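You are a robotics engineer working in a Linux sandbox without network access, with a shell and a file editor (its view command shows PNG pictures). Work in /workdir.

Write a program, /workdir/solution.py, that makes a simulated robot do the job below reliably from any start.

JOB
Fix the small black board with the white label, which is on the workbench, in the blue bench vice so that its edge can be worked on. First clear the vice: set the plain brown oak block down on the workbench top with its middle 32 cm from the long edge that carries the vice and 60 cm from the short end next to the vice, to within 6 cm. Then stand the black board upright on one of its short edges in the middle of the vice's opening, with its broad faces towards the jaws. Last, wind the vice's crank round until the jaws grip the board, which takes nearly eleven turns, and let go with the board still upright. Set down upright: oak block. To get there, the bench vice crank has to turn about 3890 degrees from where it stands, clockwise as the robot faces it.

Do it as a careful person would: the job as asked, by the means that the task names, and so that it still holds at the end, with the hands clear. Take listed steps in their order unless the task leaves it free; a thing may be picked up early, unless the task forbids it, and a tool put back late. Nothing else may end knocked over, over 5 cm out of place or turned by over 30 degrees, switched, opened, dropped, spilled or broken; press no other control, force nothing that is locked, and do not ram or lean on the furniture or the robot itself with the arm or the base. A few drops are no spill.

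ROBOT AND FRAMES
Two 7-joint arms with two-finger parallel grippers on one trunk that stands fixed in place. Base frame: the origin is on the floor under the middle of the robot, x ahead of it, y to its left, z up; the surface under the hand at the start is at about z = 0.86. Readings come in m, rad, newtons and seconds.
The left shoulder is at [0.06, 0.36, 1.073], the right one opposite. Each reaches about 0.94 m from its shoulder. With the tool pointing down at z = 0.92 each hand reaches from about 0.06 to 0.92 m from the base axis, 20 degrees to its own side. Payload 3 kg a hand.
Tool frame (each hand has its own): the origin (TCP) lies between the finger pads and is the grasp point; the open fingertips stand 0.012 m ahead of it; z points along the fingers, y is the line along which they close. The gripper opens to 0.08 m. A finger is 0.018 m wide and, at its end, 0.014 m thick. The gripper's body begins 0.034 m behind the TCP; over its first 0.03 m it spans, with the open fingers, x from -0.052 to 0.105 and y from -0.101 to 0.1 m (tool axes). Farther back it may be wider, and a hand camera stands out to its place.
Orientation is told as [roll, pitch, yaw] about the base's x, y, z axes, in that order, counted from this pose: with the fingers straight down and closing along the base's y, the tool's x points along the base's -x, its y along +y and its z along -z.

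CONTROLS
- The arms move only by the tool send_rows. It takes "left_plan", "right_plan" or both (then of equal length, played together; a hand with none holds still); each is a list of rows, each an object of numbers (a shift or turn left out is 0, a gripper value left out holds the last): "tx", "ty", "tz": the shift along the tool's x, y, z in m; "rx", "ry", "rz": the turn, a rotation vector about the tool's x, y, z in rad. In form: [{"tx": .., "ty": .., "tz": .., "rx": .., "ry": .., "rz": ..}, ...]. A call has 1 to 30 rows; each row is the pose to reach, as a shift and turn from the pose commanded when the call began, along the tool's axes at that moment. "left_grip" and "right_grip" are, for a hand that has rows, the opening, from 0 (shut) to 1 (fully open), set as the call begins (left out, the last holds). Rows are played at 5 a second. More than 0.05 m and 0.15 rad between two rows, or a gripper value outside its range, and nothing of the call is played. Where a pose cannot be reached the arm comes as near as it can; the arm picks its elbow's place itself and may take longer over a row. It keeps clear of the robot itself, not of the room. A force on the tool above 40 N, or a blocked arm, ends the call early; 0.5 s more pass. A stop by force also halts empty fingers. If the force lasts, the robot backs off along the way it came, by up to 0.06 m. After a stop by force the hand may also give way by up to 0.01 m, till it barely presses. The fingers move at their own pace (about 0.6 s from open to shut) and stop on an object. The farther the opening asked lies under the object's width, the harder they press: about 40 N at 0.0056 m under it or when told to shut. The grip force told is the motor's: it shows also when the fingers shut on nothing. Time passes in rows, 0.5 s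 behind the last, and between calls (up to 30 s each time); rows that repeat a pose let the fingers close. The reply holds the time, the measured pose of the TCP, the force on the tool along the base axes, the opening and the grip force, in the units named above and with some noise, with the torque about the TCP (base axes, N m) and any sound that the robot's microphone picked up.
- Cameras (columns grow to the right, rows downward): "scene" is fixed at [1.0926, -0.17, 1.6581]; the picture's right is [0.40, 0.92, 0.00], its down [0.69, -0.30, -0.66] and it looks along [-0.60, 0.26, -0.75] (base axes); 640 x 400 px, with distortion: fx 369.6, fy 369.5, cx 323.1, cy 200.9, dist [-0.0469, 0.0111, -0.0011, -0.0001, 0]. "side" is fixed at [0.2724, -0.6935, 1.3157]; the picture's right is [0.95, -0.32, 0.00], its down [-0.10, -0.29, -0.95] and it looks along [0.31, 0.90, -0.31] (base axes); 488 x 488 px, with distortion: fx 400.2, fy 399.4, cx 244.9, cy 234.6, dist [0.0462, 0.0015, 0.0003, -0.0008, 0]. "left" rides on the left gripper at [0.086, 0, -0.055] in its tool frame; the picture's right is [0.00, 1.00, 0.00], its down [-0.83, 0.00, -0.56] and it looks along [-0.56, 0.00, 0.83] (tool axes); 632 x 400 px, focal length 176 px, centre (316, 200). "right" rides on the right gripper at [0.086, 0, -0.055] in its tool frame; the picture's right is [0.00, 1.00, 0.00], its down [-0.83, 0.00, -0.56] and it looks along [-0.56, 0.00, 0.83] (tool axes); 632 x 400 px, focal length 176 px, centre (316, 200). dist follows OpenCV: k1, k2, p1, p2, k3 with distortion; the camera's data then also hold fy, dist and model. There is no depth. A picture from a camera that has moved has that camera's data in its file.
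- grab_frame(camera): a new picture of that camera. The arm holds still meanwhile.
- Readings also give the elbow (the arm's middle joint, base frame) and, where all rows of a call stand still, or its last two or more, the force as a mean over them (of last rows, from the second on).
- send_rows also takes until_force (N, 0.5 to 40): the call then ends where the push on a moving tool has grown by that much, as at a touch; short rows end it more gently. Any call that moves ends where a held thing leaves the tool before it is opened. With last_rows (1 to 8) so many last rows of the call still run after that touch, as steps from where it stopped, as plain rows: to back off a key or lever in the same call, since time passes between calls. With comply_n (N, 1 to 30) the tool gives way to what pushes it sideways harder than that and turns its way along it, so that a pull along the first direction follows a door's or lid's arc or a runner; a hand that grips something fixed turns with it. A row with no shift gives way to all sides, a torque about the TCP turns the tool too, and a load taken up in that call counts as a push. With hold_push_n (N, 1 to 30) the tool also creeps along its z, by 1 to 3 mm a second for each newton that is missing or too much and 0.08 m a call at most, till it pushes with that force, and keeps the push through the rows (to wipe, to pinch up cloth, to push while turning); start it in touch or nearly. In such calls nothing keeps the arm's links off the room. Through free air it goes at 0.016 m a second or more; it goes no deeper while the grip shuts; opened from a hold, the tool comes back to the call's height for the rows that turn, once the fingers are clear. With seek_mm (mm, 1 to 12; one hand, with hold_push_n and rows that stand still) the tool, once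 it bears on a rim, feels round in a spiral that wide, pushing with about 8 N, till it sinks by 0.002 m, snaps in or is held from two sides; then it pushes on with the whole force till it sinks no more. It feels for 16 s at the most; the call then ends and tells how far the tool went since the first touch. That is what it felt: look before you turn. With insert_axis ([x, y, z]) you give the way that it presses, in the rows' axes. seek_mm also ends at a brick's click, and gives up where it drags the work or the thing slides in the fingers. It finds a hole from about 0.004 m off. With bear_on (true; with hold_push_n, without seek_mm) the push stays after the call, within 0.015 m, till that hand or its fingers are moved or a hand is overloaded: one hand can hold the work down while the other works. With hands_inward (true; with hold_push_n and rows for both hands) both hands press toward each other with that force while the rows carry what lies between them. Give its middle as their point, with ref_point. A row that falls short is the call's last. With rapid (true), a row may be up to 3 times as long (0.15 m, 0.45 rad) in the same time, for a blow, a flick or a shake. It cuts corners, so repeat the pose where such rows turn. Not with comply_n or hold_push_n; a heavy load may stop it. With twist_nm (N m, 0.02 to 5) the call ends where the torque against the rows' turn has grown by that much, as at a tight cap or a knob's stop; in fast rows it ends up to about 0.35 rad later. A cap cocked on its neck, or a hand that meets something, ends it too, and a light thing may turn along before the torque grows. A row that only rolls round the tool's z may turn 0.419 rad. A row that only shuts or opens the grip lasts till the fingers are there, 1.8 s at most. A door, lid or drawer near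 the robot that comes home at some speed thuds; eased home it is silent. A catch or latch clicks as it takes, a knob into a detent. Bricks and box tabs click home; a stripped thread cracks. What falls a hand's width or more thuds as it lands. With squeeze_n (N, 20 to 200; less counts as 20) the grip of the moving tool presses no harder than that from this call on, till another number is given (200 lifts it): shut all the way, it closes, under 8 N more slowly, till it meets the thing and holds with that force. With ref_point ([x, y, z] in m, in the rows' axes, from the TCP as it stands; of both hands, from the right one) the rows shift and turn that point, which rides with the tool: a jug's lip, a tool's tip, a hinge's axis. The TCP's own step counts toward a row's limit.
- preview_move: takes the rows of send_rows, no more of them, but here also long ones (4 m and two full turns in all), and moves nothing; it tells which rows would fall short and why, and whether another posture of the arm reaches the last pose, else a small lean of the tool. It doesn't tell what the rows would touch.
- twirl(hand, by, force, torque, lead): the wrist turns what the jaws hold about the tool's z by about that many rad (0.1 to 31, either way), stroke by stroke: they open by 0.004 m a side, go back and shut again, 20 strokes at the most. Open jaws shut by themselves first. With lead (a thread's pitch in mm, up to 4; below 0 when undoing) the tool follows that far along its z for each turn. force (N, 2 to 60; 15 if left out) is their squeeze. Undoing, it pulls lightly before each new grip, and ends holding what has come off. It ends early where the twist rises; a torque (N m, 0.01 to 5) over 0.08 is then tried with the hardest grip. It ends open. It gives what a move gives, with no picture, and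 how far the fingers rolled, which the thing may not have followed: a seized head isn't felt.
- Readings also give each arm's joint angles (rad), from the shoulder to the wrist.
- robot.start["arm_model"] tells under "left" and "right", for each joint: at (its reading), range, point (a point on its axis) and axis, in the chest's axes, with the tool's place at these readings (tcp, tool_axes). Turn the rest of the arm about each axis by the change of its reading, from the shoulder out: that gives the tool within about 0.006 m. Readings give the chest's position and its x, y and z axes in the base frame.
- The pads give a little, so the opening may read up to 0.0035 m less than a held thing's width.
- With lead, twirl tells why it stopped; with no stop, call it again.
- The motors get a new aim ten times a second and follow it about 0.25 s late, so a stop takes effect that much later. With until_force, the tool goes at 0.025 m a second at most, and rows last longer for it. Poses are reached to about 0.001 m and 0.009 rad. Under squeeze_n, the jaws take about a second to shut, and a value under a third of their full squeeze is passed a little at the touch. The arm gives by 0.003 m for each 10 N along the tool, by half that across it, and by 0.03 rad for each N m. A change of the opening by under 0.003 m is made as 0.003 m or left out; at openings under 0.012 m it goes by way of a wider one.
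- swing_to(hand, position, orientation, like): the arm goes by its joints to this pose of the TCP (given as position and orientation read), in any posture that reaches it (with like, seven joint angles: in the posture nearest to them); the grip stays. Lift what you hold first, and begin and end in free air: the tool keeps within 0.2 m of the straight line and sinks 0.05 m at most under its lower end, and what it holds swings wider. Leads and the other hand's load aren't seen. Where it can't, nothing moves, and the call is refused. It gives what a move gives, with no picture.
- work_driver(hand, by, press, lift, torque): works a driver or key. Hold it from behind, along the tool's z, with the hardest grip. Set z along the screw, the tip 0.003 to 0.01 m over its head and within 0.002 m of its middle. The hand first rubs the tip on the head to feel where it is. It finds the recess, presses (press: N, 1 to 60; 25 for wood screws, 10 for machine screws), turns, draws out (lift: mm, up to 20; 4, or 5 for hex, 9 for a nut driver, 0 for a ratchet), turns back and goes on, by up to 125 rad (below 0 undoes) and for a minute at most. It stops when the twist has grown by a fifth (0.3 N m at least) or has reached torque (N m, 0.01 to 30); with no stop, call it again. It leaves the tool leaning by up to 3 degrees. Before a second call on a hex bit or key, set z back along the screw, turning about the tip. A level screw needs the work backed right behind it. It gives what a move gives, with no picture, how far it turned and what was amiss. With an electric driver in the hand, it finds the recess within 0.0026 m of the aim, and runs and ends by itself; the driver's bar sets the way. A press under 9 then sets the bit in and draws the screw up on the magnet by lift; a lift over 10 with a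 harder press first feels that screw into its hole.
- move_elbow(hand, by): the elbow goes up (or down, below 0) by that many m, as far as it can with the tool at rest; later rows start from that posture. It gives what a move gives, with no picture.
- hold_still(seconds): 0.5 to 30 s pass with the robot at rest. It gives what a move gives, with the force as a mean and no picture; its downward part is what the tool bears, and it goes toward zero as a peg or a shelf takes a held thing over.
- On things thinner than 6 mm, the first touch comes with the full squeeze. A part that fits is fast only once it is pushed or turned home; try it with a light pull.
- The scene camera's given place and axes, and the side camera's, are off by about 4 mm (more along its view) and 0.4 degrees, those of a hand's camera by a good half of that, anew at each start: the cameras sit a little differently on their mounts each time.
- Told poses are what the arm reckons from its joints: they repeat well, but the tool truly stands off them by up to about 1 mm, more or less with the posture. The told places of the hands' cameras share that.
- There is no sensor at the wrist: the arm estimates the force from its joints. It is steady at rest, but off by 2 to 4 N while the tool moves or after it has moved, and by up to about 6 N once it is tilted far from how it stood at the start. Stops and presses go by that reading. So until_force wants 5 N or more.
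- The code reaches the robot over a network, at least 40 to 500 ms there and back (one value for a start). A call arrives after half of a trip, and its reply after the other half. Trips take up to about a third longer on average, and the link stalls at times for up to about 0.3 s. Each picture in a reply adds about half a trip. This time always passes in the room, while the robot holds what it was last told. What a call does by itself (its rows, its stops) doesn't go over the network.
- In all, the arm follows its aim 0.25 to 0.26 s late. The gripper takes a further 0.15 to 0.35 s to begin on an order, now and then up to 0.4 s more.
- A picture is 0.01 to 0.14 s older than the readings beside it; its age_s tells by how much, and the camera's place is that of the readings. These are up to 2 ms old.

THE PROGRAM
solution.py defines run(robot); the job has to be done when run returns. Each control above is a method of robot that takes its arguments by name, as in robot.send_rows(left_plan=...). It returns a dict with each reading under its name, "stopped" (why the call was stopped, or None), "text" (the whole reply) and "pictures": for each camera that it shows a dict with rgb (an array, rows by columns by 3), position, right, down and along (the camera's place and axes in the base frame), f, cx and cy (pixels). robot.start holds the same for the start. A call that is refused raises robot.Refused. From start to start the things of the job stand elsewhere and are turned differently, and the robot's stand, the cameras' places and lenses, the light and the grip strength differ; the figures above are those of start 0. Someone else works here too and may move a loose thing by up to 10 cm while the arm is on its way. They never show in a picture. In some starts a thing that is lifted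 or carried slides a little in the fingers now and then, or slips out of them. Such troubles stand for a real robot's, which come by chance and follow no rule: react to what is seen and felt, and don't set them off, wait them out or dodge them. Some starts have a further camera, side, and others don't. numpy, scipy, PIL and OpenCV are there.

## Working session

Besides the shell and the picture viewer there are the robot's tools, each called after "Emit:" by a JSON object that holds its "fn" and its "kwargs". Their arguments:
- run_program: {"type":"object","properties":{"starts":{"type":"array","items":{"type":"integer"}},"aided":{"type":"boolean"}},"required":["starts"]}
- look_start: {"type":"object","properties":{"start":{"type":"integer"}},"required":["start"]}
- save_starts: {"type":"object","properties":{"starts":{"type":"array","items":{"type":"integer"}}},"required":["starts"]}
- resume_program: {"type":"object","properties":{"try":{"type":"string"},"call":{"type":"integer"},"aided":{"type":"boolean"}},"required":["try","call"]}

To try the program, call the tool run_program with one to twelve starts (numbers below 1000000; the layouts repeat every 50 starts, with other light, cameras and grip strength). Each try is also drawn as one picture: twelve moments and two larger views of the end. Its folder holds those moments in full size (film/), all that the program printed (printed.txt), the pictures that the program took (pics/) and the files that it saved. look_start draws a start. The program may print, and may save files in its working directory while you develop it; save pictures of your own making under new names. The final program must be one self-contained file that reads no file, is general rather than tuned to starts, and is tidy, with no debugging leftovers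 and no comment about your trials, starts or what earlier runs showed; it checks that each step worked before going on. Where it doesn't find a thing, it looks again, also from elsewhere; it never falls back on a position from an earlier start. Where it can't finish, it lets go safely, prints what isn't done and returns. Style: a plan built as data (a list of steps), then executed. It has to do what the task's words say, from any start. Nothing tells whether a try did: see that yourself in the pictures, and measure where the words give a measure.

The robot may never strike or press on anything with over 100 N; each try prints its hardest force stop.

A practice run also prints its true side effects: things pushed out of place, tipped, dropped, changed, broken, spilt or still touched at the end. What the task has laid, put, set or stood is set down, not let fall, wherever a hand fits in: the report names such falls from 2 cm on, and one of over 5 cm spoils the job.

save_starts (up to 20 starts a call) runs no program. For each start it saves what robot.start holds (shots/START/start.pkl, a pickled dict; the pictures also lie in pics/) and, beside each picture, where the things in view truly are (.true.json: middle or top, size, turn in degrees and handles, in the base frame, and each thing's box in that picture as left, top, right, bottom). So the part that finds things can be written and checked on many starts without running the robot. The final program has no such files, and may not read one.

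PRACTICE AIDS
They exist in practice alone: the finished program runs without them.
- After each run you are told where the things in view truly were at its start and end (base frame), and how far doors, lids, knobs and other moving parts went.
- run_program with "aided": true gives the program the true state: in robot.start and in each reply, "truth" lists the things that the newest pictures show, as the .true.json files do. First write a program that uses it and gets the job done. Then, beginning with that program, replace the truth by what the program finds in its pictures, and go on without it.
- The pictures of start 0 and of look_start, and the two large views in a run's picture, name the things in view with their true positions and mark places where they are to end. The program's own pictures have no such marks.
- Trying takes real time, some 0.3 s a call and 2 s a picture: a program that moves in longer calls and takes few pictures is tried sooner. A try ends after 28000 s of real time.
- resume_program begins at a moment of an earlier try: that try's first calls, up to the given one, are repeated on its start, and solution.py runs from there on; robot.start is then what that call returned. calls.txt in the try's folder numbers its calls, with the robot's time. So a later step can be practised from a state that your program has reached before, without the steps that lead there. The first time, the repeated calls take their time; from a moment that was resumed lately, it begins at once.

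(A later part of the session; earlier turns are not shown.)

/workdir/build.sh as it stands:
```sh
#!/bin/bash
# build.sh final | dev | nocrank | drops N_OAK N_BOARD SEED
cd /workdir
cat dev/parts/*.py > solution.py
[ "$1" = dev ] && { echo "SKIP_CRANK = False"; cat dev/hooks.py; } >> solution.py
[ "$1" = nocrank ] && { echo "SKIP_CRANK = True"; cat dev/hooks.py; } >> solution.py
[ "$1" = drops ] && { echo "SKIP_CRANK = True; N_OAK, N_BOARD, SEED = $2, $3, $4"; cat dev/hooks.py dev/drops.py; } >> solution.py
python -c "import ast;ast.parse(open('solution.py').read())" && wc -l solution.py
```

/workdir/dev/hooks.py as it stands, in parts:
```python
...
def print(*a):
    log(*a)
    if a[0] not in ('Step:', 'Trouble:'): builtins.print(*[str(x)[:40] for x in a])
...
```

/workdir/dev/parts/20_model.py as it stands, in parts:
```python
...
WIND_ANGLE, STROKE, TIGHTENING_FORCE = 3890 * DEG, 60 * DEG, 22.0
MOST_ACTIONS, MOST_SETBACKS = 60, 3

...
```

```bash
cd /workdir; sed -n 331,570p dev/parts/70_job.py
```

```text
        elif not (route := self.plan_oak()):
            self.set_aside("oak block", [BASE, END, OTHER_END, SIDE, OTHER_SIDE, TOP])
        elif slide := self.plan_making_way(route.detail.goal):
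            self.slides_tried += 1
            self.slide("black board", slide)
        else:
            self.carry("oak block", route)
        if "oak block" in self.searched:
            self.tell_top()

    def tell_top(self):
        """The oak block may have tumbled: look at the faces that may be its top."""
        alike, grains = self.poses["oak block"] @ SYMMETRIES[::2], [0.0, 0.0]
        for index, oak in enumerate(alike):
            if oak[2, 2] > -0.5:
                facing = heading(-oak[:3, 2]) - yaw_of(self.vice)
                side, tilt = (0.0, -15 * DEG) if oak[2, 2] > 0.9 else (facing, 25 * DEG)
                with suppress(Trouble):
                    view = self.view(place(oak @ shift(z=OAK.half[2])), 0.21, side, tilt)
                    grains[index] = self.sight.top_grain(view, oak)
        self.note("oak block", alike[np.argmax(grains)])

    def plan_making_way(self, goal):
        """A route that slides the board away, if the oak block at its goal would keep the hands from it."""
        if not self.board_lies_flat():
            return None
        self.planner.boxes["oak's place"] = OAK.at(goal)
        route = None if self.can_take_board(["oak block"]) else self.plan_slide(["oak's place"], ["oak block"])
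        del self.planner.boxes["oak's place"]
        return route

    def plan_oak(self):
        oak, ignore = self.box("oak block"), ["oak block"]
        nudges = [np.zeros(3), *(0.025 * turn(Z, angle)[:3, 0] for angle in np.arange(8) * 45 * DEG)]
        goals = level_poses(self.oak_goal + nudges, yaw_of(self.vice) + np.arange(8) * 45 * DEG)
        way = self.load_way(place(oak.pose), self.oak_goal, ignore)

        def cost(goal):
            room = self.planner.room_for(OAK.at(goal), ignore)
            return 4 * np.linalg.norm(place(goal) - self.oak_goal) + 30 * max(0, 0.04 - room)

        def route_with(holds):
            return self.planner.best_route(carries(oak, holds, goals, way, cost), ignore)

        if oak.pose[2, 2] > 0.9 and (route := route_with(middle_holds())):
            return route
        return route_with(list(filter(points_down, self.free_holds("oak block")))[:12])

    # ------------------------------------------------------------ the board

    def stand_board(self):
        if self.poses["black board"] is None:
            self.search("black board")
        elif not self.jaws_are_open():
            self.tight = self.checked = False
            self.forget("black board")
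            self.work_crank(-STROKE, self.jaws_are_open)
        elif route := self.plan_pick():
            self.carry("black board", route)
        elif self.board_lies_flat() and (route := self.plan_slide()):
            self.slides_tried += 1
            self.slide("black board", route)
        elif self.board_lies_flat() and self.can_take_board(["oak block"]):
            self.set_aside("oak block", [BASE])
        else:
            self.slides_tried += 1
            self.set_aside("black board", [BASE, TOP, END, OTHER_END])

    def can_take_board(self, absent):
        return bool(self.plan_pick(absent) or self.plan_slide(absent, absent))

    def plan_pick(self, absent=()):
        """A route that stands the board in the vice, as if some boxes were absent."""
        board, ignore = self.box("black board"), ["black board", *absent]
        holds = end_holds(BOARD, (0, 180), (34, 40, 46)) if self.board_lies_flat() else self.free_holds("black board")
        way = self.load_way(place(board.pose), place(self.vice), ignore)
        options = carries(board, holds, standing(self.vice) @ SYMMETRIES, way)
        return self.planner.best_route(options, ignore, floor=-0.33 - 0.15 * self.slides_tried)

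    def plan_slide(self, absent=(), absent_later=()):
        """A route that slides the board to where it can be picked up later, as if some boxes were absent."""
        board, ignore, later = self.box("black board"), ["black board", *absent], ["black board", *absent_later]
        spots, yaw = self.bench.points(WORK_PLACES, BOARD.half[2]), yaw_of(board.pose)
        picks, holds, goals = [], end_holds(BOARD, [0], [40], [0]), standing(self.vice) @ SYMMETRIES[:2]
        for via, spot, length in self.planner.slides(place(board.pose), spots, ignore):
            way = self.load_way(spot, place(self.vice), later)
            for spin in np.radians([-90, -60, -30, 0, 30, 60]):
                stations = [level(via, yaw), level(spot, yaw + spin)]
                if self.planner.room_for(BOARD.at(stations[-1]), later) > 0.03:
                    picks += [pick._replace(detail=stations, cost=pick.cost + 0.7 * length + 0.08 * abs(spin))
                              for pick in carries(BOARD.at(stations[-1]), holds, goals, way)]
        tried = set()
        for pick in self.planner.routes(picks, later, floor=-0.8):
            if id(pick.detail) not in tried and len(tried) < 25:
                tried.add(id(pick.detail))
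                options = slide_choices(top_of(board), pick.detail, SLIDE_OPENING)
                if route := self.planner.best_route(options, ignore, floor=-0.65):
                    return route
        return None

    # ------------------------------------------------------------ the crank

    def wind(self):
        """Wind the vice shut. The moving jaw pushes the board along, so it has to be looked at again."""
        ahead, aside, _ = place(inverse(self.vice) @ self.poses["black board"])
        self.checked = False
        try:
            self.work_crank(STROKE, self.crank_is_tight)
        finally:
            farthest = HALF_OPENING - BOARD.half[2]
            pushed = min(max(ahead, self.jaw_travel - farthest), farthest)
            self.note("black board", standing(self.vice @ shift(pushed, aside)))

    def plan_crank(self, span):
        """A route on which an arm can take the crank all round in strokes."""
        self.planner.boxes["sweep"] = CRANK_SWEEP.at(self.vice)
        options = choices(lambda *hold: crank_keys(self.vice, self.phase, span, *hold),
                          np.radians(np.arange(-135, 136, 15)), np.radians([45, 60, 75, 90]), (0, np.pi),
                          opening=CRANK_OPENING)
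        route = self.planner.best_route(options, CRANK)
        del self.planner.boxes["sweep"]
        return route

    def work_crank(self, span, is_done):
        """Find the crank's handle and take it round in strokes until a check is met."""
        route = self.plan_crank(span)
        arm, self.screw = self.enter(route), self.vice
        phases = self.phase + np.radians(np.arange(-30, 31))
        self.phase = self.sight.crank_phase([self.sight.look(arm.name)], self.vice, phases)
        grasp = on_handle(self.screw, self.phase, *route.detail)
        arm.move(back(grasp, 0.06), opening=0.05)
        try:
            if arm.touch(grasp, 10.0):
                raise Trouble("a finger met the crank's handle end-on")
            while not is_done():
                self.stroke(arm, span, *route.detail)
        finally:
            arm.aim = arm.pose
            arm.grip(0.05)
            arm.play(densify([arm.aim, back(arm.aim, 0.06)], 0.015, ROW_TURN))
            self.note_vice(self.vice)

    def stroke(self, arm, span, roll, *hold):
        """Grip the handle and take it round by a span, near the end by feel; then let go and roll back."""
        if span > 0 and self.wound > WIND_ANGLE + np.pi:
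            raise Trouble("the jaws have closed on nothing")
        arm.play([arm.aim], 0.0)
        if abs(arm.opening - HANDLE_WIDTH) > 0.004:
            raise Trouble(f"the fingers shut to {arm.opening * 1000:.0f} mm instead of on the crank's handle")
        by_feel = span > 0 and self.wound + span > WIND_ANGLE - 90 * DEG
        parts = np.linspace(0, span, 25 if by_feel else 9)
        stopped = arm.play([on_handle(self.screw, self.phase + part, roll + part, *hold) for part in parts[1:]],
                           **({"until_force": TIGHTENING_FORCE} if by_feel else {}))
        _, across, over = place(inverse(crank_pose(self.screw, self.phase)) @ arm.pose)
        self.phase += np.arctan2(-over, -across) if stopped else span
        if stopped and (not by_feel or self.wound < WIND_ANGLE - 50 * DEG or arm.opening < HANDLE_WIDTH / 2):
            raise Trouble(f"the crank was stopped after {self.wound / DEG:.0f} degrees ({stopped})")
        self.tight = bool(stopped)
        if not stopped:
            # The hand gives way to the crank, which shows where the screw truly lies.
            outward = -crank_pose(self.screw, self.phase)[:3, 1]
            self.screw = shift(*0.4 * (np.hypot(across, over) - CRANK_RADIUS) * outward) @ self.screw
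            return_way = [on_handle(self.screw, self.phase, roll + part, *hold) for part in np.linspace(span, 0, 9)[1:]]
            arm.play([arm.aim] * 3 + return_way, CRANK_OPENING)

    def inspect(self):
        for thing in ("black board", "oak block"):
            self.verify(thing)
        self.checked = True

    def finish(self):
        for arm in self.arms:
            self.park(arm)
        self.parked = True

    # ------------------------------------------------------------ the checks

    def is_surveyed(self):
        return self.oak_goal is not None

    def oak_is_placed(self):
        oak = self.poses["oak block"]
        return ("oak block" in self.laid and oak is not None and oak[2, 2] > 0.98
                and np.linalg.norm(place(oak) - self.oak_goal) < OAK_TOLERANCE)

    def board_lies_flat(self):
        board = self.poses["black board"]
        return board is not None and abs(board[2, 2]) > 0.995 and board[2, 3] < BENCH_HEIGHT + BOARD.half[2] + 0.004

    def board_is_standing(self):
        if self.poses["black board"] is None or "black board" not in self.laid:
            return False
        board = inverse(self.vice) @ self.poses["black board"]
        upright, square = abs(board[2, 0]) > 0.99, abs(board[0, 2]) > 0.95
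        return upright and square and abs(board[0, 3]) < 0.04 and abs(board[1, 3]) < 0.012

    def jaws_are_open(self):
        return self.wound < 1.5 * STROKE

    def crank_is_tight(self):
        return self.tight

    def is_inspected(self):
        return self.checked

    def hands_are_clear(self):
        return self.parked


Step = namedtuple("Step", "aim action is_done")
PLAN = [
    Step("find the vice, the bench's edges and the things", Job.survey, Job.is_surveyed),
    Step("set the oak block down at its place", Job.move_oak, Job.oak_is_placed),
    Step("stand the black board in the vice", Job.stand_board, Job.board_is_standing),
    Step("see that both stand right, before and after winding", Job.inspect, Job.is_inspected),
    Step("wind the crank until the jaws grip the board", Job.wind, Job.crank_is_tight),
    Step("take the hands clear", Job.finish, Job.hands_are_clear),
]


def run(robot):
    """Works at the first step of the plan that is not yet seen to be done, until none is left."""
    job, setbacks = Job(robot), 0
    for actions in count():
        pending = [step for step in PLAN if not step.is_done(job)]
        if not pending:
            return print("The board stands gripped in the vice, and the oak block is at its place.")
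        if actions == MOST_ACTIONS or setbacks == MOST_SETBACKS:
            return print("Not done:", "; ".join(step.aim for step in pending))
        print("Step:", pending[0].aim)
        try:
            pending[0].action(job)
            setbacks = 0
        except (Trouble, robot.Refused) as trouble:
            print("Trouble:", trouble)
            job.let_go()
            setbacks += 1
```

```bash
cd /workdir; sed -n 20,70p runs/018_start118/log.txt | cut -c1-220
```

```text
  98    route view/look_round right score 0.24 [0.0, 0.0]
 102    find1 g8 bla [  23.8 -351.4    8. ] up [0. 0. 1.] fit 0.78 | truth [  25. -351.    8.] tilt 0 err 1.2  dyaw 0.6
 102    route view/look_round right score 0.24 [0.0, 0.0]
 106    find2 g9 bla [  24.4 -351.4    8. ] up [0. 0. 1.] fit 0.78 | truth [  25. -351.    8.] tilt 0 err 0.7  dyaw 0.6
 106 Step: stand the black board in the vice
 106    route carry/stand_board right score -0.10 (array([ -2.,  -2., 120.]), -44)
 110    check g10 bla [  24.4 -351.1    8. ] up [0. 0. 1.] fit 0.69 | truth [  25. -351.    8.] tilt 0 err 0.6  dyaw -0.1
 128    held g11 ('CHANGE', array([ 0. ,  0. , -0.6]), array([-0. , -0.8, -0. ])) ('err', array([ 0.5, -0.7,  0.3]), 90, 89) 0.0697 21.2
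 136    set down 0.0 mm above
 141    check g12 bla [  1.9  -1.  120. ] up [ 1. -0.  0.] fit 0.64 | truth [ -2.  -1. 120.] tilt 90 err 3.9 
 141 Step: see that both stand right, before and after winding
 141    route view/<genexpr> left score 0.20 [0.0, 0.0]
 156    check g13 bla [ -1.3  -2.4 120. ] up [1. 0. 0.] fit 0.65 | truth [ -2.  -1. 120.] tilt 90 err 1.6 
 156    route view/<genexpr> right score 0.23 [0.0, 0.0]
 165    check g14 oak [ 225.7 -424.6   30. ] up [0. 0. 1.] fit 0.73 | truth [ 226. -423.   30.] tilt 0 err 1.6  dyaw 0.4
 165 Step: wind the crank until the jaws grip the board
 165    route work_crank/wind right score -0.08 [0.79, 1.31, 3.14]
 177 Trouble: the right arm could not swing over (it found no way there; nothing moved)
 177 Step: see that both stand right, before and after winding
 177    route view/<genexpr> right score 0.21 [0.0, 0.0]
 182    check g15 bla [ -2.8  -1.4 120. ] up [ 1. -0.  0.] fit 0.65 | truth [ -2.  -1. 120.] tilt 90 err 0.9 
 182    route view/<genexpr> right score 0.25 [0.0, 0.0]
 186    check g16 oak [ 225.7 -424.3   30. ] up [0. 0. 1.] fit 0.73 | truth [ 226. -423.   30.] tilt 0 err 1.4  dyaw 0.4
 186 Step: wind the crank until the jaws grip the board
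 186    route work_crank/wind right score -0.08 [0.79, 1.31, 0]
 186 Trouble: no clear way was found for the right arm
 186 Step: see that both stand right, before and after winding
 186    route view/<genexpr> right score 0.24 [0.0, 0.0]
 196    check g17 bla [ -2.3  -1.2 120. ] up [1. 0. 0.] fit 0.65 | truth [ -2.  -1. 120.] tilt 90 err 0.4 
 196    route view/<genexpr> right score 0.25 [0.0, 0.0]
 199    check g18 oak [ 225.7 -423.9   30. ] up [0. 0. 1.] fit 0.72 | truth [ 226. -423.   30.] tilt 0 err 1.0  dyaw 0.4
 199 Step: wind the crank until the jaws grip the board
 199    route work_crank/wind right score -0.17 [0.52, 1.05, 3.14]
 213    phase -2 0.0
 224    stroke 0 59.4 [ 0.8 -2.4  6.6] [-0.3 -0.8 -0.8] 0.0193
 232    stroke 60 118.8 [-1.4 -2.8  6.2] [-0.4 -0.4  0.9] 0.0193
 239    stroke 120 178.4 [-1.4  1.5  1.6] [-0.   0.3  0.5] 0.0193
 246    stroke 180 238.3 [-4.3  3.4  1.5] [-0.7 -0.1 -0. ] 0.0193
 254    stroke 240 298.3 [0.2 4.4 0.4] [ 0.1  0.1 -0. ] 0.0193
 261    stroke 300 357.9 [-0.1 -0.4  5.1] [ 0.2 -0.   0.1] 0.0196
 269    stroke 360 419.5 [-0.2 -3.4  6.3] [-0.3  0.6 -1. ] 0.0193
 690    stroke 3720 3778.9 [-1.4 -2.   1.5] [-1.   0.   0.9] 0.0193
 700    stroke 3780 3838.5 [-3.7  0.3 -3.3] [-0.6  0.2  0.2] 0.0193
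 710    stroke 3840 3866.9 [-2.4  1.8  3.8] [-0.6 29.1 10.6] 0.0198
 714    vice [0.588 0.218 0.86 ] (array([-1.6, -1.6,  0. ]), np.float64(-0.08)) phase 3873 wound 3875 3866.9
 714 Step: see that both stand right, before and after winding
 714    route view/<genexpr> left score 0.20 [0.0, 0.0]
 731    check g20 bla [ 31.9  -3.  120. ] up [1. 0. 0.] fit 0.63 | truth [ 32.  -1. 120.] tilt 90 err 2.0 
 731    route view/<genexpr> right score 0.23 [0.0, 0.0]
 744    check g21 oak [ 225.7 -424.2   30. ] up [0. 0. 1.] fit 0.72 | truth [ 226. -423.   30.] tilt 0 err 1.2  dyaw -0.4
 744 Step: take the hands clear
```

```bash
cd /workdir; ls runs/018_start118 | head -30; sed -n 38,75p runs/018_start118/calls.txt | cut -c1-260
```

```text
calls.txt
clutter.png
film
film.png
g_01_start.pkl
g_02_left_view.pkl
g_03_left_view.pkl
g_04_right_view.pkl
g_05_right_confirm.pkl
g_06_right_carry.pkl
g_07_right_confirm.pkl
g_08_right_view.pkl
g_09_right_view.pkl
g_10_right_confirm.pkl
g_11_right_held.pkl
g_12_right_carry.pkl
g_13_left_view.pkl
g_14_right_view.pkl
g_15_right_view.pkl
g_16_right_view.pkl
g_17_right_view.pkl
g_18_right_view.pkl
g_19_right_work_crank.pkl
g_20_left_view.pkl
g_21_right_view.pkl
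log.txt
pics
printed.txt
solution.py
38 102.5 s send_rows
39 102.8 s grab_frame
40 106.1 s swing_to
41 106.4 s grab_frame
42 110.4 s swing_to
43 110.7 s grab_frame
44 112.1 s send_rows
45 115.4 s send_rows
46 117.5 s send_rows
47 118.5 s send_rows
48 120.5 s send_rows
49 122.7 s send_rows
50 127.6 s send_rows
51 127.9 s grab_frame
52 129.5 s send_rows
53 130.6 s send_rows
54 132.8 s send_rows
55 136.5 s send_rows
56 138.3 s send_rows
57 140.7 s send_rows
58 141.0 s grab_frame
59 143.7 s swing_to
60 146.0 s swing_to
61 148.2 s swing_to
62 150.3 s swing_to
63 152.9 s swing_to
64 155.6 s swing_to
65 155.9 s grab_frame
66 158.8 s swing_to
67 161.2 s swing_to
68 163.4 s swing_to
69 165.3 s swing_to
70 165.6 s grab_frame
71 173.6 s swing_to
72 176.8 s swing_to
73 180.1 s swing_to
74 182.3 s swing_to
75 182.6 s grab_frame
```

```bash
cd /workdir; cat dev/parts/60_view.py dev/parts/65_sight.py
```

```text
# ---------------------------------------------------------------- matching outlines to pictures

def ramp(values, zero, one):
    return np.clip((values - zero) / (one - zero), 0, 1)


def sample(image, pixels):
    """An image's values at pixel places (..., 2)."""
    flat = np.pad(pixels.reshape(-1, 2) - 0.5, ((0, -(pixels.size // 2) % 1024 + 1024), (0, 0)))
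    values = cv2.remap(image, flat.astype(np.float32).reshape(-1, 1024, 2), None, cv2.INTER_LINEAR,
                       borderMode=cv2.BORDER_REPLICATE)
    return values.reshape(len(flat), -1)[:pixels.size // 2].reshape(pixels.shape[:-1] + image.shape[2:])


class Outline:
    """Points along the edges of some boxes, each with the normals of the two faces that meet there."""

    def __init__(self, boxes, spacing):
        marks = []
        for box, axis in product(boxes, range(3)):
            along, first, second = np.roll(np.eye(3), -axis, 0)
            number = max(1, round(2 * box.half[axis] / spacing))
            for a, b, part in product((-1, 1), (-1, 1), (2 * np.arange(number) + 1) / number - 1):
                point = apply(box.pose, [box.half * (a * first + b * second + part * along)])[0]
                if all(other.distance(point) > 0.001 for other in boxes if other is not box):
                    marks.append([point, box.pose[:3, :3] @ (a * first), box.pose[:3, :3] @ (b * second)])
        self.points, self.first, self.second = np.swapaxes(marks, 0, 1)


class View:
    """One picture, with its camera and with maps of what each pixel may show."""

    def __init__(self, picture, hand):
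        self.camera = shift(*picture["position"])
        self.camera[:3, :3] = np.transpose([picture["right"], picture["down"], picture["along"]])
        self.focal = np.array([picture["f"], picture.get("fy", picture["f"])])
        self.centre = np.array([picture["cx"], picture["cy"]])
        self.distortion = picture.get("dist")
        self.rgb = cv2.GaussianBlur(picture["rgb"].astype(np.float32), (0, 0), 0.7)
        red, green, blue = np.moveaxis(np.log(cv2.GaussianBlur(self.rgb, (0, 0), 0.8) + 6), 2, 0)
        self.tints = np.dstack([(red + green) / 2 - blue, red - green, green])
        self.depth = np.full(red.shape, np.inf, np.float32)
        self.hand, self.bench, self.likeness = hand, None, {}

    def pixels(self, points):
        """Where points given in the camera's frame show."""
        rays = points[..., :2] / np.maximum(points[..., 2:], 1e-3)
        if self.distortion is not None:
            square = np.minimum((rays ** 2).sum(-1, keepdims=True), 2.0)
            rays = rays * (1 + self.distortion[0] * square + self.distortion[1] * square ** 2)
        return rays * self.focal + self.centre

    def in_sight(self, points, pixels):
        """Which of these points in the camera's frame lie in the picture, with nothing known before them."""
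        column, row = np.moveaxis(np.clip(pixels, 0, np.array(self.depth.shape[::-1]) - 1).astype(int), -1, 0)
        framed = ((pixels > 3) & (pixels < np.array(self.depth.shape[::-1]) - 3)).all(-1)
        return framed & (points[..., 2] > 0.02) & (points[..., 2] < self.depth[row, column] + 0.008)

    def read(self, image, points):
        """An image's values at points in the base frame, and which of the points are in sight."""
        points = (points - place(self.camera)) @ self.camera[:3, :3]
        pixels = self.pixels(points)
        return sample(image, pixels), self.in_sight(points, pixels)

    def is_near(self, points, most):
        """Which points are within a distance and are looked down on, not grazed."""
        distances = np.linalg.norm(points - place(self.camera), axis=-1)
        return (distances < most) & (self.camera[2, 3] - points[..., 2] > 0.5 * distances)

    def bench_reach(self, frame, first, strip):
        """How far the bench top's colour goes on along a frame's x, judged over a strip of its y."""
        distances = np.arange(first, 0.5, 0.002)
        tints, seen = self.read(self.tints, apply(frame, grid(distances, strip, [0])).reshape(len(distances), -1, 3))
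        shown = seen.sum(1) >= 3
        if not shown.any():
            return np.inf
        medians = [np.median(row[mask], 0) for row, mask in zip(tints[shown], seen[shown])]
        yellow, red, light = np.subtract(medians, self.bench).T
        beyond = ndimage.median_filter((np.abs(red) > 0.045) | (yellow < -0.15) | (light < -1.0), 15, mode="nearest")
        return distances[shown][beyond.argmax()] if beyond.any() and not beyond[0] else np.inf

    def hide_behind(self, boxes):
        """Note how far each pixel's ray gets before it meets the hand or one of the boxes."""
        rows, columns = self.depth.shape
        pixels = np.stack(np.meshgrid(np.arange(1.01, columns, 2), np.arange(1.01, rows, 2)), -1)
        rays = np.pad((pixels - self.centre) / self.focal, ((0, 0), (0, 0), (0, 1)), constant_values=1)
        depth = np.full(rays.shape[:2], np.inf)
        for box in self.hand + boxes:
            camera = inverse(box.pose) @ self.camera
            slopes = np.tensordot(camera[:3, :3], rays, (1, 2)) + 1e-9
            walls = [(side * box.half - place(camera))[:, None, None] / slopes for side in (-1, 1)]
            near, far = np.minimum(*walls).max(0), np.maximum(*walls).min(0)
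            depth = np.where((0 < near) & (near < far), np.minimum(depth, near), depth)
        self.depth = depth.repeat(2, 0).repeat(2, 1)

    def classify(self, bench):
        """Work out the maps of likeness from the pixels' tints against the bench top's."""
        self.bench = bench
        yellow, red, light = np.moveaxis(self.tints - np.float32(bench), 2, 0)
        blue = ramp(yellow + 2 * red, -0.5, -0.8)
        grey = ramp(yellow, -0.02, -0.25) * (1 - blue)
        oak = ramp(red, 0.02, 0.07) * ramp(red + 0.09 * light, -0.03, 0.01) * ramp(yellow, -0.2, -0.08)
        rust = red - 0.4 * yellow
        stain = np.maximum(ramp(rust, 0.035, 0.075) * ramp(light, -0.4, -0.7), ramp(light, -1.7, -2.1))
        mauve = ramp(rust, 0.018, 0.04) * ramp(yellow, -0.08, -0.18) * ramp(light, 0.3, 0.1) * (1 - blue)
        sheen = ramp(yellow + 0.2 * np.minimum(light, 0), -0.09, -0.21) * (1 - blue) * ramp(red, 0.2, 0.13)
        steel = cv2.dilate(np.isfinite(self.depth).astype(np.uint8), None, iterations=3)
        self.likeness = {
            "bench": (-0.12 < yellow) * (yellow < 0.3) * (np.abs(red) < 0.07) * ramp(light, -1.1, -0.8),
            "vice": blue,
            "black board": np.max([stain * (1 - oak), mauve, sheen * (1 - 0.7 * steel)], 0).astype(np.float32),
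            "oak block": oak,
            "label": ramp(yellow, -0.1, -0.2) * ramp(light, -0.5, -0.25),
            "pad": ramp(light, -0.2, -1.0),
            "crank bar": grey * ramp(light, -2.0, -0.6),
            "crank handle": grey * ramp(light, -0.3, -1.1),
        }

    def match(self, outline, poses, kind, reach):
        """For each pose: how well the outline sits on a border of that kind, and how much of it is in sight."""
        local = inverse(self.camera) @ poses
        eye = place(inverse(local))
        side = np.subtract(*[np.sign(eye @ normals.T - (outline.points * normals).sum(1))
                             for normals in (outline.first, outline.second)]) / 2
        points = apply(local, outline.points)
        pixels = self.pixels(points)
        along = self.pixels(apply(local, outline.points + 1e-4 * np.cross(outline.first, outline.second))) - pixels
        stride = np.maximum(reach * self.focal[0] / np.maximum(points[..., 2], 0.02), 1.0) * side
        outward = along[..., ::-1] * (-1, 1) * (stride / (np.linalg.norm(along, axis=-1) + 1e-9))[..., None]
        inner, outer = sample(self.rgb, pixels - outward), sample(self.rgb, pixels + outward)
        contrast = np.abs(inner - outer).sum(-1) / (np.maximum(inner, outer).sum(-1) + 30)
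        likeness = self.likeness[kind]
        outward *= 1 + 1 / np.maximum(np.abs(stride), 1)[..., None]
        border = sample(likeness, pixels - outward) - sample(likeness, pixels + outward)
        seen = (side != 0) & self.in_sight(points, pixels)
        fit = (0.6 * border + 0.4 * np.tanh(3 * contrast)) * seen
        return np.array([fit.sum(1), seen.sum(1)]) / np.maximum(np.abs(side).sum(1), 1)


def share(views, kind, box):
    """How much of a box has the likeness of a kind. Grazed faces mirror other things, so they count for little."""
    steps, likeness, weights = np.linspace(-0.7, 0.7, 8), [], []
    for view, axis, side in product(views, range(3), (-1, 1)):
        face = np.roll(grid(steps, steps, [side]), axis + 1, 1) * box.half
        eye = place(inverse(box.pose) @ view.camera) - face.mean(0)
        values, seen = view.read(view.likeness[kind], apply(box.pose, face))
        likeness.append(ramp(values, 0.15, 0.55))
        weights.append(seen * max(side * eye[axis] / np.linalg.norm(eye), 0) ** 3 / box.half[axis] + 1e-9)
    return np.average(likeness, weights=weights)


def agreement(views, kind, points):
    """The likeness of points to a kind, as a mean over the pictures that show them."""
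    likeness, seen = np.swapaxes([view.read(view.likeness[kind], points) for view in views], 0, 1)
    return (likeness * seen).sum(0) / np.maximum(seen.sum(0), 1)


def level_freedoms(pose, radius):
    """Sliding and turning on a level surface, in the axes of a pose."""
    x, y, z = pose[:3, :3]
    return np.array([[*x, 0, 0, 0], [*y, 0, 0, 0], [0, 0, 0, *z / radius]])


def nudges(freedoms, step):
    """Small motions: all mixes of steps either way in each freedom (a shift and a turn)."""
    twists = grid(*[(0, -1, 1, -2, 2) if len(freedoms) <= 3 else (0, -1, 1)] * len(freedoms)) @ freedoms * step
    motions = np.tile(np.eye(4), (len(twists), 1, 1))
    motions[:, :3, :3], motions[:, :3, 3] = Rotation.from_rotvec(twists[:, 3:]).as_matrix(), twists[:, :3]
    return motions


def refine(views, outline, kind, pose, freedoms, step, finest=0.0003):
    """Move the pose in ever smaller steps to where the outline fits best; gives it with its fit and share in sight."""
    while True:
        poses = pose @ nudges(freedoms, step)
        fit, seen = sum(view.match(outline, poses, kind, step) for view in views)
        best = np.argmax(fit - HIDDEN_FIT * seen)
        pose, step = poses[best], step * (0.7 if len(freedoms) <= 3 else 0.8)
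        if step < finest:
            return pose, fit[best] / max(seen[best], 0.01), seen[best]


# ---------------------------------------------------------------- finding things

class Bench:
    """The bench top, and which square centimetres of it have something on them."""

    def __init__(self, vice, edge, end):
        self.corner, self.inward = vice @ shift(edge, end), -np.sign(end)
        self.box = Box.spanning((0, BENCH_DEPTH + 0.02), (-2.0, 2.0), (-BENCH_HEIGHT, 0)).at(self.corner)
        axes = np.arange(0.015, BENCH_DEPTH - 0.02, 0.01), np.arange(0.015, 1.0, 0.01)
        self.cells = self.points(grid(*axes)).reshape(len(axes[0]), -1, 3)
        self.taken, self.ever_free = np.zeros((2, *self.cells.shape[:2]), bool)
        self.suspect, self.room = ~self.taken, np.ones(self.taken.shape)

    def points(self, places, height=0.0):
        """Points over places that are counted from the long edge and the short end."""
        across = np.multiply(places, (1, self.inward))
        return apply(self.corner, np.pad(across, ((0, 0), (0, 1)), constant_values=height))

    def update(self, view, known):
        """A cell is taken if the last two pictures of it showed no bench; known boxes are left out."""
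        likeness, seen = view.read(view.likeness["bench"], self.cells)
        seen &= view.is_near(self.cells, 0.7)
        self.taken[seen] = (self.suspect & (likeness < 0.5))[seen]
        self.suspect[seen] = likeness[seen] < 0.5
        explained = np.min([box.distance(self.cells) for box in known], 0) < 0.02
        self.ever_free |= explained | ~self.suspect
        clutter = ndimage.binary_opening(self.taken & ~explained, np.ones((2, 2)))
        self.room = 0.01 * ndimage.distance_transform_edt(~clutter) - 0.005 if clutter.any() else np.ones(clutter.shape)

    def old_clutter_distance(self, point):
        """How far a point is, seen from above, from clutter that has been there all along."""
        cells = self.cells[(self.room < 0) & ~self.ever_free]
        return np.linalg.norm((cells - point)[:, :2], axis=1).min(initial=1.0)

    def distance(self, points):
        """How far points are from the clutter."""
        local = (points - place(self.corner)) @ self.corner[:3, :3]
        index = (local[..., :2] * (1, self.inward) - 0.015) / 0.01
        inside = np.clip(index, 0, np.array(self.room.shape) - 1)
        across = ndimage.map_coordinates(self.room, np.moveaxis(inside, -1, 0), order=1)
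        across = np.hypot(np.maximum(across, 0), 0.01 * np.linalg.norm(index - inside, axis=-1))
        return np.hypot(across, np.maximum(local[..., 2] - CLUTTER_HEIGHT, 0))


class Sight:
    """Takes pictures and finds the vice, the bench's edges and the loose things in them."""

    def __init__(self, arms, poses):
        self.arms, self.poses = {arm.name: arm for arm in arms}, poses
        self.mounts, self.bench_tints = defaultdict(list), defaultdict(list)
        self.bench_points = grid(np.arange(0.3, 1.0, 0.02), np.arange(-0.7, 0.7, 0.02), [BENCH_HEIGHT])
        self.vice_boxes, self.bench = [], None

    def thing_boxes(self, but=None):
        return [THINGS[thing].at(pose) for thing, pose in self.poses.items() if thing != but and pose is not None]

    def look(self, camera):
        """A new picture from one camera."""
        return self.admit(camera, self.arms["left"].call("grab_frame", camera=camera)["pictures"][camera])

    def admit(self, camera, picture):
        """Make a picture ready for use."""
        arm = self.arms.get(camera)
        view = View(picture, arm.boxes() if arm else [])
        view.hide_behind(self.vice_boxes + self.thing_boxes())
        tints, seen = view.read(view.tints, self.bench_points)
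        if seen.sum() > 300 or not self.bench_tints[camera]:
            tints = tints[seen] if seen.sum() > 100 else view.tints[::4, ::4].reshape(-1, 3)
            warm = tints[tints[:, 0] > np.percentile(tints[:, 0], 80) - 0.15]
            self.bench_tints[camera].append(np.median(warm[warm[:, 1] <= np.percentile(warm[:, 1], 70)], 0))
        view.hide_behind(self.vice_boxes)
        view.classify(np.median(self.bench_tints[camera], 0))
        if arm:
            self.calibrate(arm, view)
        return view

    def calibrate(self, arm, view):
        """Correct a hand camera's told place by where its pictures show the open finger pads."""
        mounts = self.mounts[arm.name]
        if arm.opening > FULL_OPENING - 0.0006:
            view.depth.fill(np.inf)
            pads, fit, _ = refine([view], Outline(PADS, 0.0015), "pad", arm.pose, np.eye(6)[:3], 0.002)
            if fit > FAIR_FIT:
                mounts.append(place(inverse(arm.pose) @ pads))
        if mounts:
            view.camera[:3, 3] -= arm.pose[:3, :3] @ np.median(mounts, 0)
        view.hide_behind(self.vice_boxes)

    def find_vice(self, views):
        """The vice's rough pose, from any pictures that show it, else None."""
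        outline = Outline([VICE[name] for name in BLUE_PARTS], 0.025)
        readings = [view.read(view.likeness["vice"], self.bench_points + 0.04 * Z) for view in views]
        blue = sum((likeness - 0.5) * seen for likeness, seen in readings)
        poses = level_poses(self.bench_points[np.argsort(-blue)[:300]], np.radians(np.arange(-90, 91, 15)))
        fits = sum(view.match(outline, poses, "vice", 0.012)[0] for view in views)
        found = [refine(views, outline, "vice", pose, level_freedoms(pose, 0.1), 0.008, 0.002)
                 for pose in poses[np.argsort(-fits)[:6]]]
        pose, fit, seen = max(found, key=lambda result: result[1] * result[2])
        return pose if fit > 0.22 and seen > 0.9 else None

    def measure_vice(self, view, vice):
        """The vice's exact pose, from a picture taken over it."""
        view.hide_behind(self.thing_boxes())
        outline = Outline([VICE[name] for name in BLUE_PARTS], 0.006)
        vice, fit, seen = refine([view], outline, "vice", vice, level_freedoms(vice, 0.1), 0.007)
        if fit < 0.2 or seen < 0.5:
            raise Trouble("the vice does not show clearly from close by")
        return vice

    def measure_bench(self, view, vice):
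        """The bench, from where its colour ends before the vice and beside it."""
        view.hide_behind(self.vice_boxes)
        beside = np.arange(0.09, 0.17, 0.01)
        edge = view.bench_reach(vice @ turn(Z, np.pi), 0.02, [*beside, *-beside])
        end = min((side * view.bench_reach(vice @ turn(Z, side * 90 * DEG), 0.11, -side * np.arange(-0.06, 0.2, 0.01))
                   for side in (-1, 1)), key=abs)
        if not np.isfinite([edge, end]).all():
            raise Trouble("the bench's edges do not show")
        self.bench = Bench(vice, -edge, end)
        self.bench_points = self.bench.cells.reshape(-1, 3)
        return self.bench

    @staticmethod
    def crank_phase(views, vice, phases):
        """The one of some phases at which the crank's dark handle and bright bar fit the pictures best."""
        poses = np.array([crank_pose(vice, phase) for phase in phases])
        fits = sum(view.match(Outline([CRANK[part]], 0.004), poses, part, reach)[0]
                   for view in views for part in CRANK for reach in (0.002, 0.004))
        return phases[ndimage.uniform_filter1d(fits, 3).argmax()]

    def resting_poses(self, thing, views, vice, point):
        """Ways to rest near a point, on the bench, on the jaws or between them, that have a thing's colour."""
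        steps, poses = np.arange(-0.07, 0.075, 0.01), []
        surfaces = [self.bench_points, apply(vice, grid(steps, steps, [JAW_TOP])),
                    apply(vice, grid(steps[4:-4], steps[2:-2], [SLIDE_TOP]))]
        for surface, lie in product(surfaces, LIES):
            spots = surface + Z * (np.abs(lie[2, :3]) @ THINGS[thing].half)
            likely = agreement(views, thing, spots[:, None] + grid(*[(-0.007, 0.007)] * 3)).mean(1) > 0.45
            near = np.linalg.norm(spots - point, axis=1) < SEARCH_RADIUS
            poses.append(level_poses(spots[likely & near], np.radians(np.arange(0, 180, 12))) @ lie)
        return np.concatenate(poses)

    @staticmethod
    def tumbled_poses(thing, views, point):
        """Poses turned every way, at the places near a point where the pictures agree best on the thing's colour."""
        steps, heights = np.arange(-0.16, 0.165, 0.01), BENCH_HEIGHT + np.arange(0.005, 0.2, 0.01)
        cells = grid(point[0] + steps, point[1] + steps, heights).reshape(len(steps), len(steps), -1, 3)
        density = ndimage.gaussian_filter(ramp(agreement(views, thing, cells), 0.55, 0.85), 1.5, mode="constant")
        peaks = np.argsort(-(density * (density == ndimage.maximum_filter(density, 5))).ravel())[:3]
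        spots = cells.reshape(-1, 3)[peaks, None] + grid(*[(-0.01, 0, 0.01)] * 3)
        return placed(spots.reshape(-1, 3), [turn(twist) for twist in Rotation.random(500, 0).as_rotvec()])

    def fit(self, thing, views, pose, tumbled=False):
        """A pose made exact, after a score of how sure it is."""
        box, outline = THINGS[thing], Outline([THINGS[thing]], 0.01 if tumbled else 0.005)
        freedoms = np.diag([1, 1, 1, 25, 20, 20]) if tumbled else level_freedoms(pose, 0.05)
        pose, fit, seen = refine(views, outline, thing, pose, freedoms, 0.005, 0.0006 if tumbled else 0.0003)
        edges, others = apply(pose, outline.points), self.vice_boxes + self.thing_boxes(but=thing)
        gap = min(edges[:, 2].min() - BENCH_HEIGHT, *(other.distance(edges).min() for other in others))
        score = fit * ramp(seen / (1 + tumbled), 0.3, 0.6) * ramp(share(views, thing, box.at(pose)), 0.5, 0.8)
        score *= ramp(abs(gap), 0.012, 0.005)
        score *= 0.7 + 0.3 * ramp(self.bench.old_clutter_distance(place(pose)), 0.005, 0.03)
        if thing == "black board" and pose[2, 3] < BENCH_HEIGHT + 0.01:
            score *= 0.85 + 0.15 * ramp(share(views, "label", box.at(pose)), 0.02, 0.07)
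        return score, pose

    def best_fit(self, thing, views, poses, tumbled=False):
        """The best that can be made of some rough poses, after its score."""
        found, outline = [(0.0, None)], Outline([THINGS[thing]], 0.02)
        fit, seen = np.hstack([sum(view.match(outline, part, thing, 0.007) for view in views)
                               for part in np.array_split(poses, 1 + len(poses) // 5000)])
        rank = np.where(seen > 0.4, fit - HIDDEN_FIT * seen, -np.inf)
        while len(found) <= 8 and np.isfinite(rank).any():
            best = poses[rank.argmax()]
            found.append(self.fit(thing, views, best, tumbled))
            alike = (np.abs((poses[:, :3, :3] * best[:3, :3]).sum(1)) > 0.87).all(1)
            rank[alike & (np.linalg.norm(place(poses) - place(best), axis=1) < 0.025)] = -np.inf
        return max(found, key=lambda result: result[0])

    def find(self, thing, views, vice, point):
        """Where pictures of the surroundings of a point show a loose thing best, after a score."""
        for view in views:
            view.hide_behind(self.vice_boxes + self.thing_boxes(but=thing))
        score, pose = self.best_fit(thing, views, self.resting_poses(thing, views, vice, point))
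        if len(views) > 2 and score < SURE_FIT:
            tumbled = self.best_fit(thing, views, self.tumbled_poses(thing, views, point), True)
            if tumbled[0] > score + 0.06:
                return tumbled
        return score, pose

    def check(self, thing, view):
        """A loose thing's exact pose if a picture shows it about where it is known to be, else None."""
        view.hide_behind(self.vice_boxes + self.thing_boxes(but=thing))
        score, pose = self.fit(thing, [view], self.poses[thing])
        distance, angle = apart(pose, self.poses[thing])
        return pose if score > LEAST_FIT and distance < 0.014 and angle < 12 * DEG else None

    def top_grain(self, view, oak):
        """Above zero if the oak block's upper face shows its top's unbroken line of grain; zero if it shows badly."""
        view.hide_behind(self.vice_boxes + self.thing_boxes(but="oak block"))
        along, across = np.arange(-0.044, 0.045, 0.002), np.arange(-0.018, 0.0185, 0.001)
        face = apply(oak, grid(along, across, [OAK.half[2]])).reshape(len(along), -1, 3)
        light, seen = view.read(np.log(view.rgb.mean(2) + 6), face)
        eye = place(inverse(oak) @ view.camera) - OAK.half[2] * Z
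        darkness = ndimage.uniform_filter((light[:, :-10] + light[:, 10:]) / 2 - light[:, 5:-5], (9, 2))
        return darkness.min(0).max() - GRAIN_DARKNESS if seen.all() and eye[2] > 0.45 * np.linalg.norm(eye) else 0.0

    def held(self, arm, hold):
        """The tool's pose in the held board's frame as the hand's camera shows it; as before if that is not clear."""
        view, pose = self.look(arm.name), arm.pose @ inverse(hold)
        face = apply(pose, grid(*np.linspace(-0.6, 0.6, 7) * BOARD.half[:2, None], [0]))
        unlike = np.abs(view.tints - np.median(view.read(view.tints, face)[0], 0))
        view.likeness["face"] = np.exp(-unlike @ np.float32([3, 6, 2]))
        x, y, z = hold[:3, :3].T
        freedoms = np.array([[*x, 0, 0, 0], [*z, 0, 0, 0], [0, 0, 0, *20 * y]])
        outline, guesses = Outline([BOARD.grown(-0.0007)], 0.003), pose @ nudges(freedoms, 0.012)
        fit, seen = view.match(outline, guesses, "face", 0.006)
        found = [refine([view], outline, "face", guess, freedoms, 0.005, 0.00012)
                 for guess in (pose, *guesses[np.argsort(HIDDEN_FIT * seen - fit)[:5]])]
        pose, fit, seen = max(found, key=lambda result: (result[1] - HIDDEN_FIT) * result[2])
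        return inverse(pose) @ arm.pose if fit > LEAST_FIT and seen > 0.4 else hold
```

```bash
cd /workdir; cat dev/hooks.py | head -120; for r in runs/01[5-8]_*; do grep -H "Trouble" $r/log.txt | cut -c1-170; done | grep -v "left the tool" | head -50
```

```text
# ---- development hooks
import builtins, inspect, pickle, time
np.set_printoptions(precision=3, suppress=True, linewidth=200)
NAMES = {"oak block": "oak block for the vice", "black board": "finish sample"}
DEV = dict(all={}, k=0, rd={'clock': 0}, skip_crank=SKIP_CRANK, fresh={})
def log(*a):
    with open('log.txt', 'a') as f: builtins.print('%4.0f' % DEV['rd'].get('clock', 0), *a, file=f)
def print(*a):
    log(*a)
    if a[0] not in ('Step:', 'Trouble:'): builtins.print(*[str(x)[:40] for x in a])
def _save(rd, pics, tag):
    DEV['k'] += 1
    d = {k: v for k, v in rd.items() if k not in ('pictures', 'text')}; d['pictures'] = pics; d['all'] = dict(DEV['all'])
    pickle.dump(d, open(f"g_{DEV['k']:02d}_{tag}.pkl", 'wb'))
_call = Arm.call
def call(self, control, **k):
    if DEV['k'] > 90 or any(t['centre'][2] < 0.8 for n, t in DEV['all'].items() if n in NAMES.values()): log('CAP'); raise SystemError('cap')
    r = _call(self, control, **k); DEV['fresh'] = {t['name']: t for t in r.get('truth') or []}; DEV['all'].update(DEV['fresh'])
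    if control == 'grab_frame':
        _save(self.readings, r['pictures'], k['camera'] + '_' + inspect.stack()[2].function)
    notes = [l[:90] for l in r['text'].split('\n') if any(w in l for w in ('reach', 'leant', 'sound', 'heard'))]
    if (r.get('stopped') and 'tool changed' not in r['stopped']) or notes: log('   stop', self.name, (r.get('stopped') or '')[:60], _loc(place(self.pose)), self.opening, notes)
    return r
Arm.call = call
_init = Job.__init__
def init(self, robot):
    _init(self, robot); DEV['rd'] = rd = self.arms[0].readings; DEV['job'] = self
    DEV['all'].update({t['name']: t for t in rd.get('truth') or []}); _save(rd, rd['pictures'], 'start')
Job.__init__ = init
def _vice():
    v = DEV['all'].get('vice throat'); return v and level([*v['top'][:2], 0.86], round(v['yaw']) * DEG)
def _loc(p):
    V = _vice(); V = DEV['job'].vice if V is None else V
    return (1000 * apply(inverse(V), [p])[0]).round(1)
def _tell(what, thing, score, P):
    t = DEV['all'].get(NAMES[thing])
    msg = 'NONE' if P is None else '%s up %s fit %.2f' % (_loc(place(P)), P[2, :3].round(2), score)
    if t: msg += ' | truth %s tilt %s%s' % (_loc(t['centre']), t['tilt'], '' if NAMES[thing] in DEV['fresh'] else ' (old)')
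    if t and P is not None:
        e = 1000 * np.linalg.norm(place(P) - t['centre']); msg += ' err %.1f %s' % (e, 'BIG' if e > 6 else '')
        if t['tilt'] < 5: msg += ' dyaw %.1f' % ((np.degrees(yaw_of(P)) - t['yaw'] + 90) % 180 - 90)
    log('   %s g%d' % (what, DEV['k']), thing[:3], msg)
_find = Sight.find
def find(self, thing, views, *a):
    r = _find(self, thing, views, *a); _tell('find%d' % len(views), thing, *r); return r
Sight.find = find
_check = Sight.check
def check(self, thing, view):
    P = _check(self, thing, view); _tell('check' if P is not None else 'CHECKFAIL', thing, *self.fit(thing, [view], self.poses[thing])); return P
Sight.check = check
_tg = Sight.top_grain
def top_grain(self, view, oak):
    g = _tg(self, view, oak); log('   grain g%d' % DEV['k'], '%.0f' % (1000 * g), 'up', oak[2, 2].round(1), 'tilt', DEV['all'][NAMES['oak block']]['tilt']); return g
Sight.top_grain = top_grain
_held = Sight.held
def held(self, arm, hold):
    h = _held(self, arm, hold); t = DEV['all'].get('finish sample'); d = hold @ inverse(h); P = arm.pose @ inverse(h)
    log('   held g%d' % DEV['k'], 'same' if h is hold else ('CHANGE', (1000 * place(d)).round(1), np.degrees(rotation_vector(d)).round(1)),
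        t and ('err', (_loc(place(P)) - _loc(t['centre'])).round(1), t['tilt'], round(np.degrees(np.arccos(abs(P[2, 2]))))), arm.opening, arm.read('grip_force'))
    return h
Sight.held = held
_cp = Sight.crank_phase
def crank_phase(*a):
    p = _cp(*a); log('   phase %.0f' % (p / DEG), DEV['all'].get('bench vice crank', {}).get('now')); return p
Sight.crank_phase = staticmethod(crank_phase)
_sd = Job.set_down
def set_down(self, arm, thing, carry, hold):
    try: _sd(self, arm, thing, carry, hold)
    finally: log('   set down %.1f mm above' % (1000 * (arm.pose[2, 3] - (carry.goal @ hold)[2, 3])))
Job.set_down = set_down
_nv = Job.note_vice
def note_vice(self, vice):
    _nv(self, vice); V = _vice()
    log('   vice', place(vice), V is not None and ((1000 * place(inverse(V) @ vice)).round(1), round(np.degrees(yaw_of(inverse(V) @ vice)), 2)), 'phase %.0f wound %.0f' % (self.phase / DEG, self.wound / DEG), DEV['all'].get('bench vice crank', {}).get('now'))
Job.note_vice = note_vice
_mb = Sight.measure_bench
def measure_bench(self, view, vice):
    b = _mb(self, view, vice); log('   bench', _loc(place(b.corner))); return b
Sight.measure_bench = measure_bench
_enter = Job.enter
def enter(self, route, *a):
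    if route: log('   route', '/'.join(f.function for f in inspect.stack()[1:3]), route.arm.name, 'score %.2f' % route.score, (_loc(place(route.detail.goal)).round(0), round(route.detail.spin / DEG)) if isinstance(route.detail, Carry) else [np.round(d, 2).tolist() if np.ndim(d) < 2 else [_loc(place(x)).round(0).tolist() for x in d] for d in route.detail])
    if self.bench is not None: cv2.imwrite('clutter.png', (255 * np.clip(self.bench.room / 0.1, 0, 1)).astype(np.uint8))
    return _enter(self, route, *a)
Job.enter = enter
_play = Arm.play
def play(self, poses, *a, **k):
    r = _play(self, poses, *a, **k); j = DEV['job']
    if inspect.stack()[1].function == 'stroke' and len(poses) > 1 and not a and (j.wound < 400 * DEG or j.wound > 3700 * DEG):
        log('   stroke %.0f' % (j.wound / DEG), DEV['all'].get('bench vice crank', {}).get('now'), self.read('force'), (1000 * (place(self.pose) - place(poses[-1]))).round(1), self.opening)
    return r
Arm.play = play
if SKIP_CRANK: del PLAN[3:]
_run = run
def run(robot):
    try: _run(robot)
    except SystemError: builtins.print('CAP')
runs/015_start27/log.txt:  45 Trouble: injected drop
runs/015_start27/log.txt: 269 Trouble: injected drop
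runs/015_start27/log.txt: 452 Trouble: injected drop
runs/015_start29/log.txt:  49 Trouble: injected drop
runs/015_start29/log.txt: 181 Trouble: injected drop
runs/015_start29/log.txt: 218 Trouble: injected drop
runs/015_start33/log.txt:  59 Trouble: injected drop
runs/015_start33/log.txt: 296 Trouble: injected drop
runs/015_start33/log.txt: 363 Trouble: injected drop
runs/015_start34/log.txt:  36 Trouble: injected drop
runs/015_start34/log.txt: 189 Trouble: injected drop
runs/015_start34/log.txt: 228 Trouble: injected drop
runs/015_start35/log.txt:  56 Trouble: injected drop
runs/015_start35/log.txt: 280 Trouble: injected drop
runs/015_start35/log.txt: 347 Trouble: injected drop
runs/015_start35/log.txt: 433 Trouble: the black board has slid too far in the fingers
runs/015_start36/log.txt:  49 Trouble: injected drop
runs/015_start36/log.txt: 234 Trouble: injected drop
runs/015_start36/log.txt: 276 Trouble: injected drop
runs/016_start38/log.txt: 124 Trouble: the black board does not show where it was
runs/016_start67/log.txt: 120 Trouble: a finger met the crank's handle end-on
runs/016_start67/log.txt: 152 Trouble: a finger met the crank's handle end-on
runs/016_start73/log.txt: 105 Trouble: the fingers shut to 0 mm instead of on the crank's handle
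runs/017_start111/log.txt: 122 Trouble: the fingers shut to 0 mm instead of on the black board
runs/017_start115/log.txt:  68 Trouble: the fingers shut to 0 mm instead of on the black board
runs/017_start116/log.txt:  87 Trouble: the fingertips did not meet the black board
runs/018_start118/log.txt: 177 Trouble: the right arm could not swing over (it found no way there; nothing moved)
runs/018_start118/log.txt: 186 Trouble: no clear way was found for the right arm
runs/018_start73/log.txt:  74 Trouble: the fingers shut to 0 mm instead of on the black board
```

```bash
cd /workdir; sed -i 's/^MOST_ACTIONS, MOST_SETBACKS = 60, 3/MOST_ACTIONS, MOST_SETBACKS = 60, 5/' dev/parts/20_model.py; grep -n "MOST_ACTIONS, " dev/parts/20_model.py; python - <<'E'
import os,collections
d=collections.defaultdict(list)
for r in sorted(os.listdir('runs')):
    if '_start' in r:
        n,s=r.split('_start'); 
        try: d[int(s)%50].append(n[1:]+':'+s)
        except: print(r)
for k in range(50): print(k, ' '.join(x for x in d[k] if int(x[:2])>=10))
E
./build.sh dev
```

```text
5:MOST_ACTIONS, MOST_SETBACKS = 60, 5
0 
1 
2 17:102 18:102
3 
4 10:4 17:104
5 10:5 17:105 18:105
6 11:6 17:106
7 16:57
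8 
9 16:59
10 11:10
11 11:11 17:111 18:111
12 11:12
13 10:13 17:113
14 16:64
15 11:15 17:115
16 11:16 17:116
17 11:17 16:67 17:67
18 12:18 18:118
19 12:19 18:119
20 12:20
21 12:21
22 
23 10:23 11:23 16:73 17:73 18:73
24 13:24
25 13:25
26 13:26
27 14:27 15:27
28 14:28
29 14:29 15:29
30 14:30
31 14:31
32 14:32
33 15:33
34 15:34
35 15:35
36 15:36
37 16:37
38 16:38
39 16:39
40 
41 
42 
43 
44 
45 
46 
47 
48 
49 
1762 solution.py
```

```bash
cd /workdir; cp -r dev/parts dev/parts_v5; ./build.sh final; grep -n -E "truth|open\(|pickle|DEV|log\(" solution.py; python -m pyflakes solution.py 2>&1 | head
```

```text
1662 solution.py
732:        red, green, blue = np.moveaxis(np.log(cv2.GaussianBlur(self.rgb, (0, 0), 0.8) + 6), 2, 0)
1077:        light, seen = view.read(np.log(view.rgb.mean(2) + 6), face)
1479:        elif not self.jaws_are_open():
1622:    def jaws_are_open(self):
python3.13: No module named pyflakes
```

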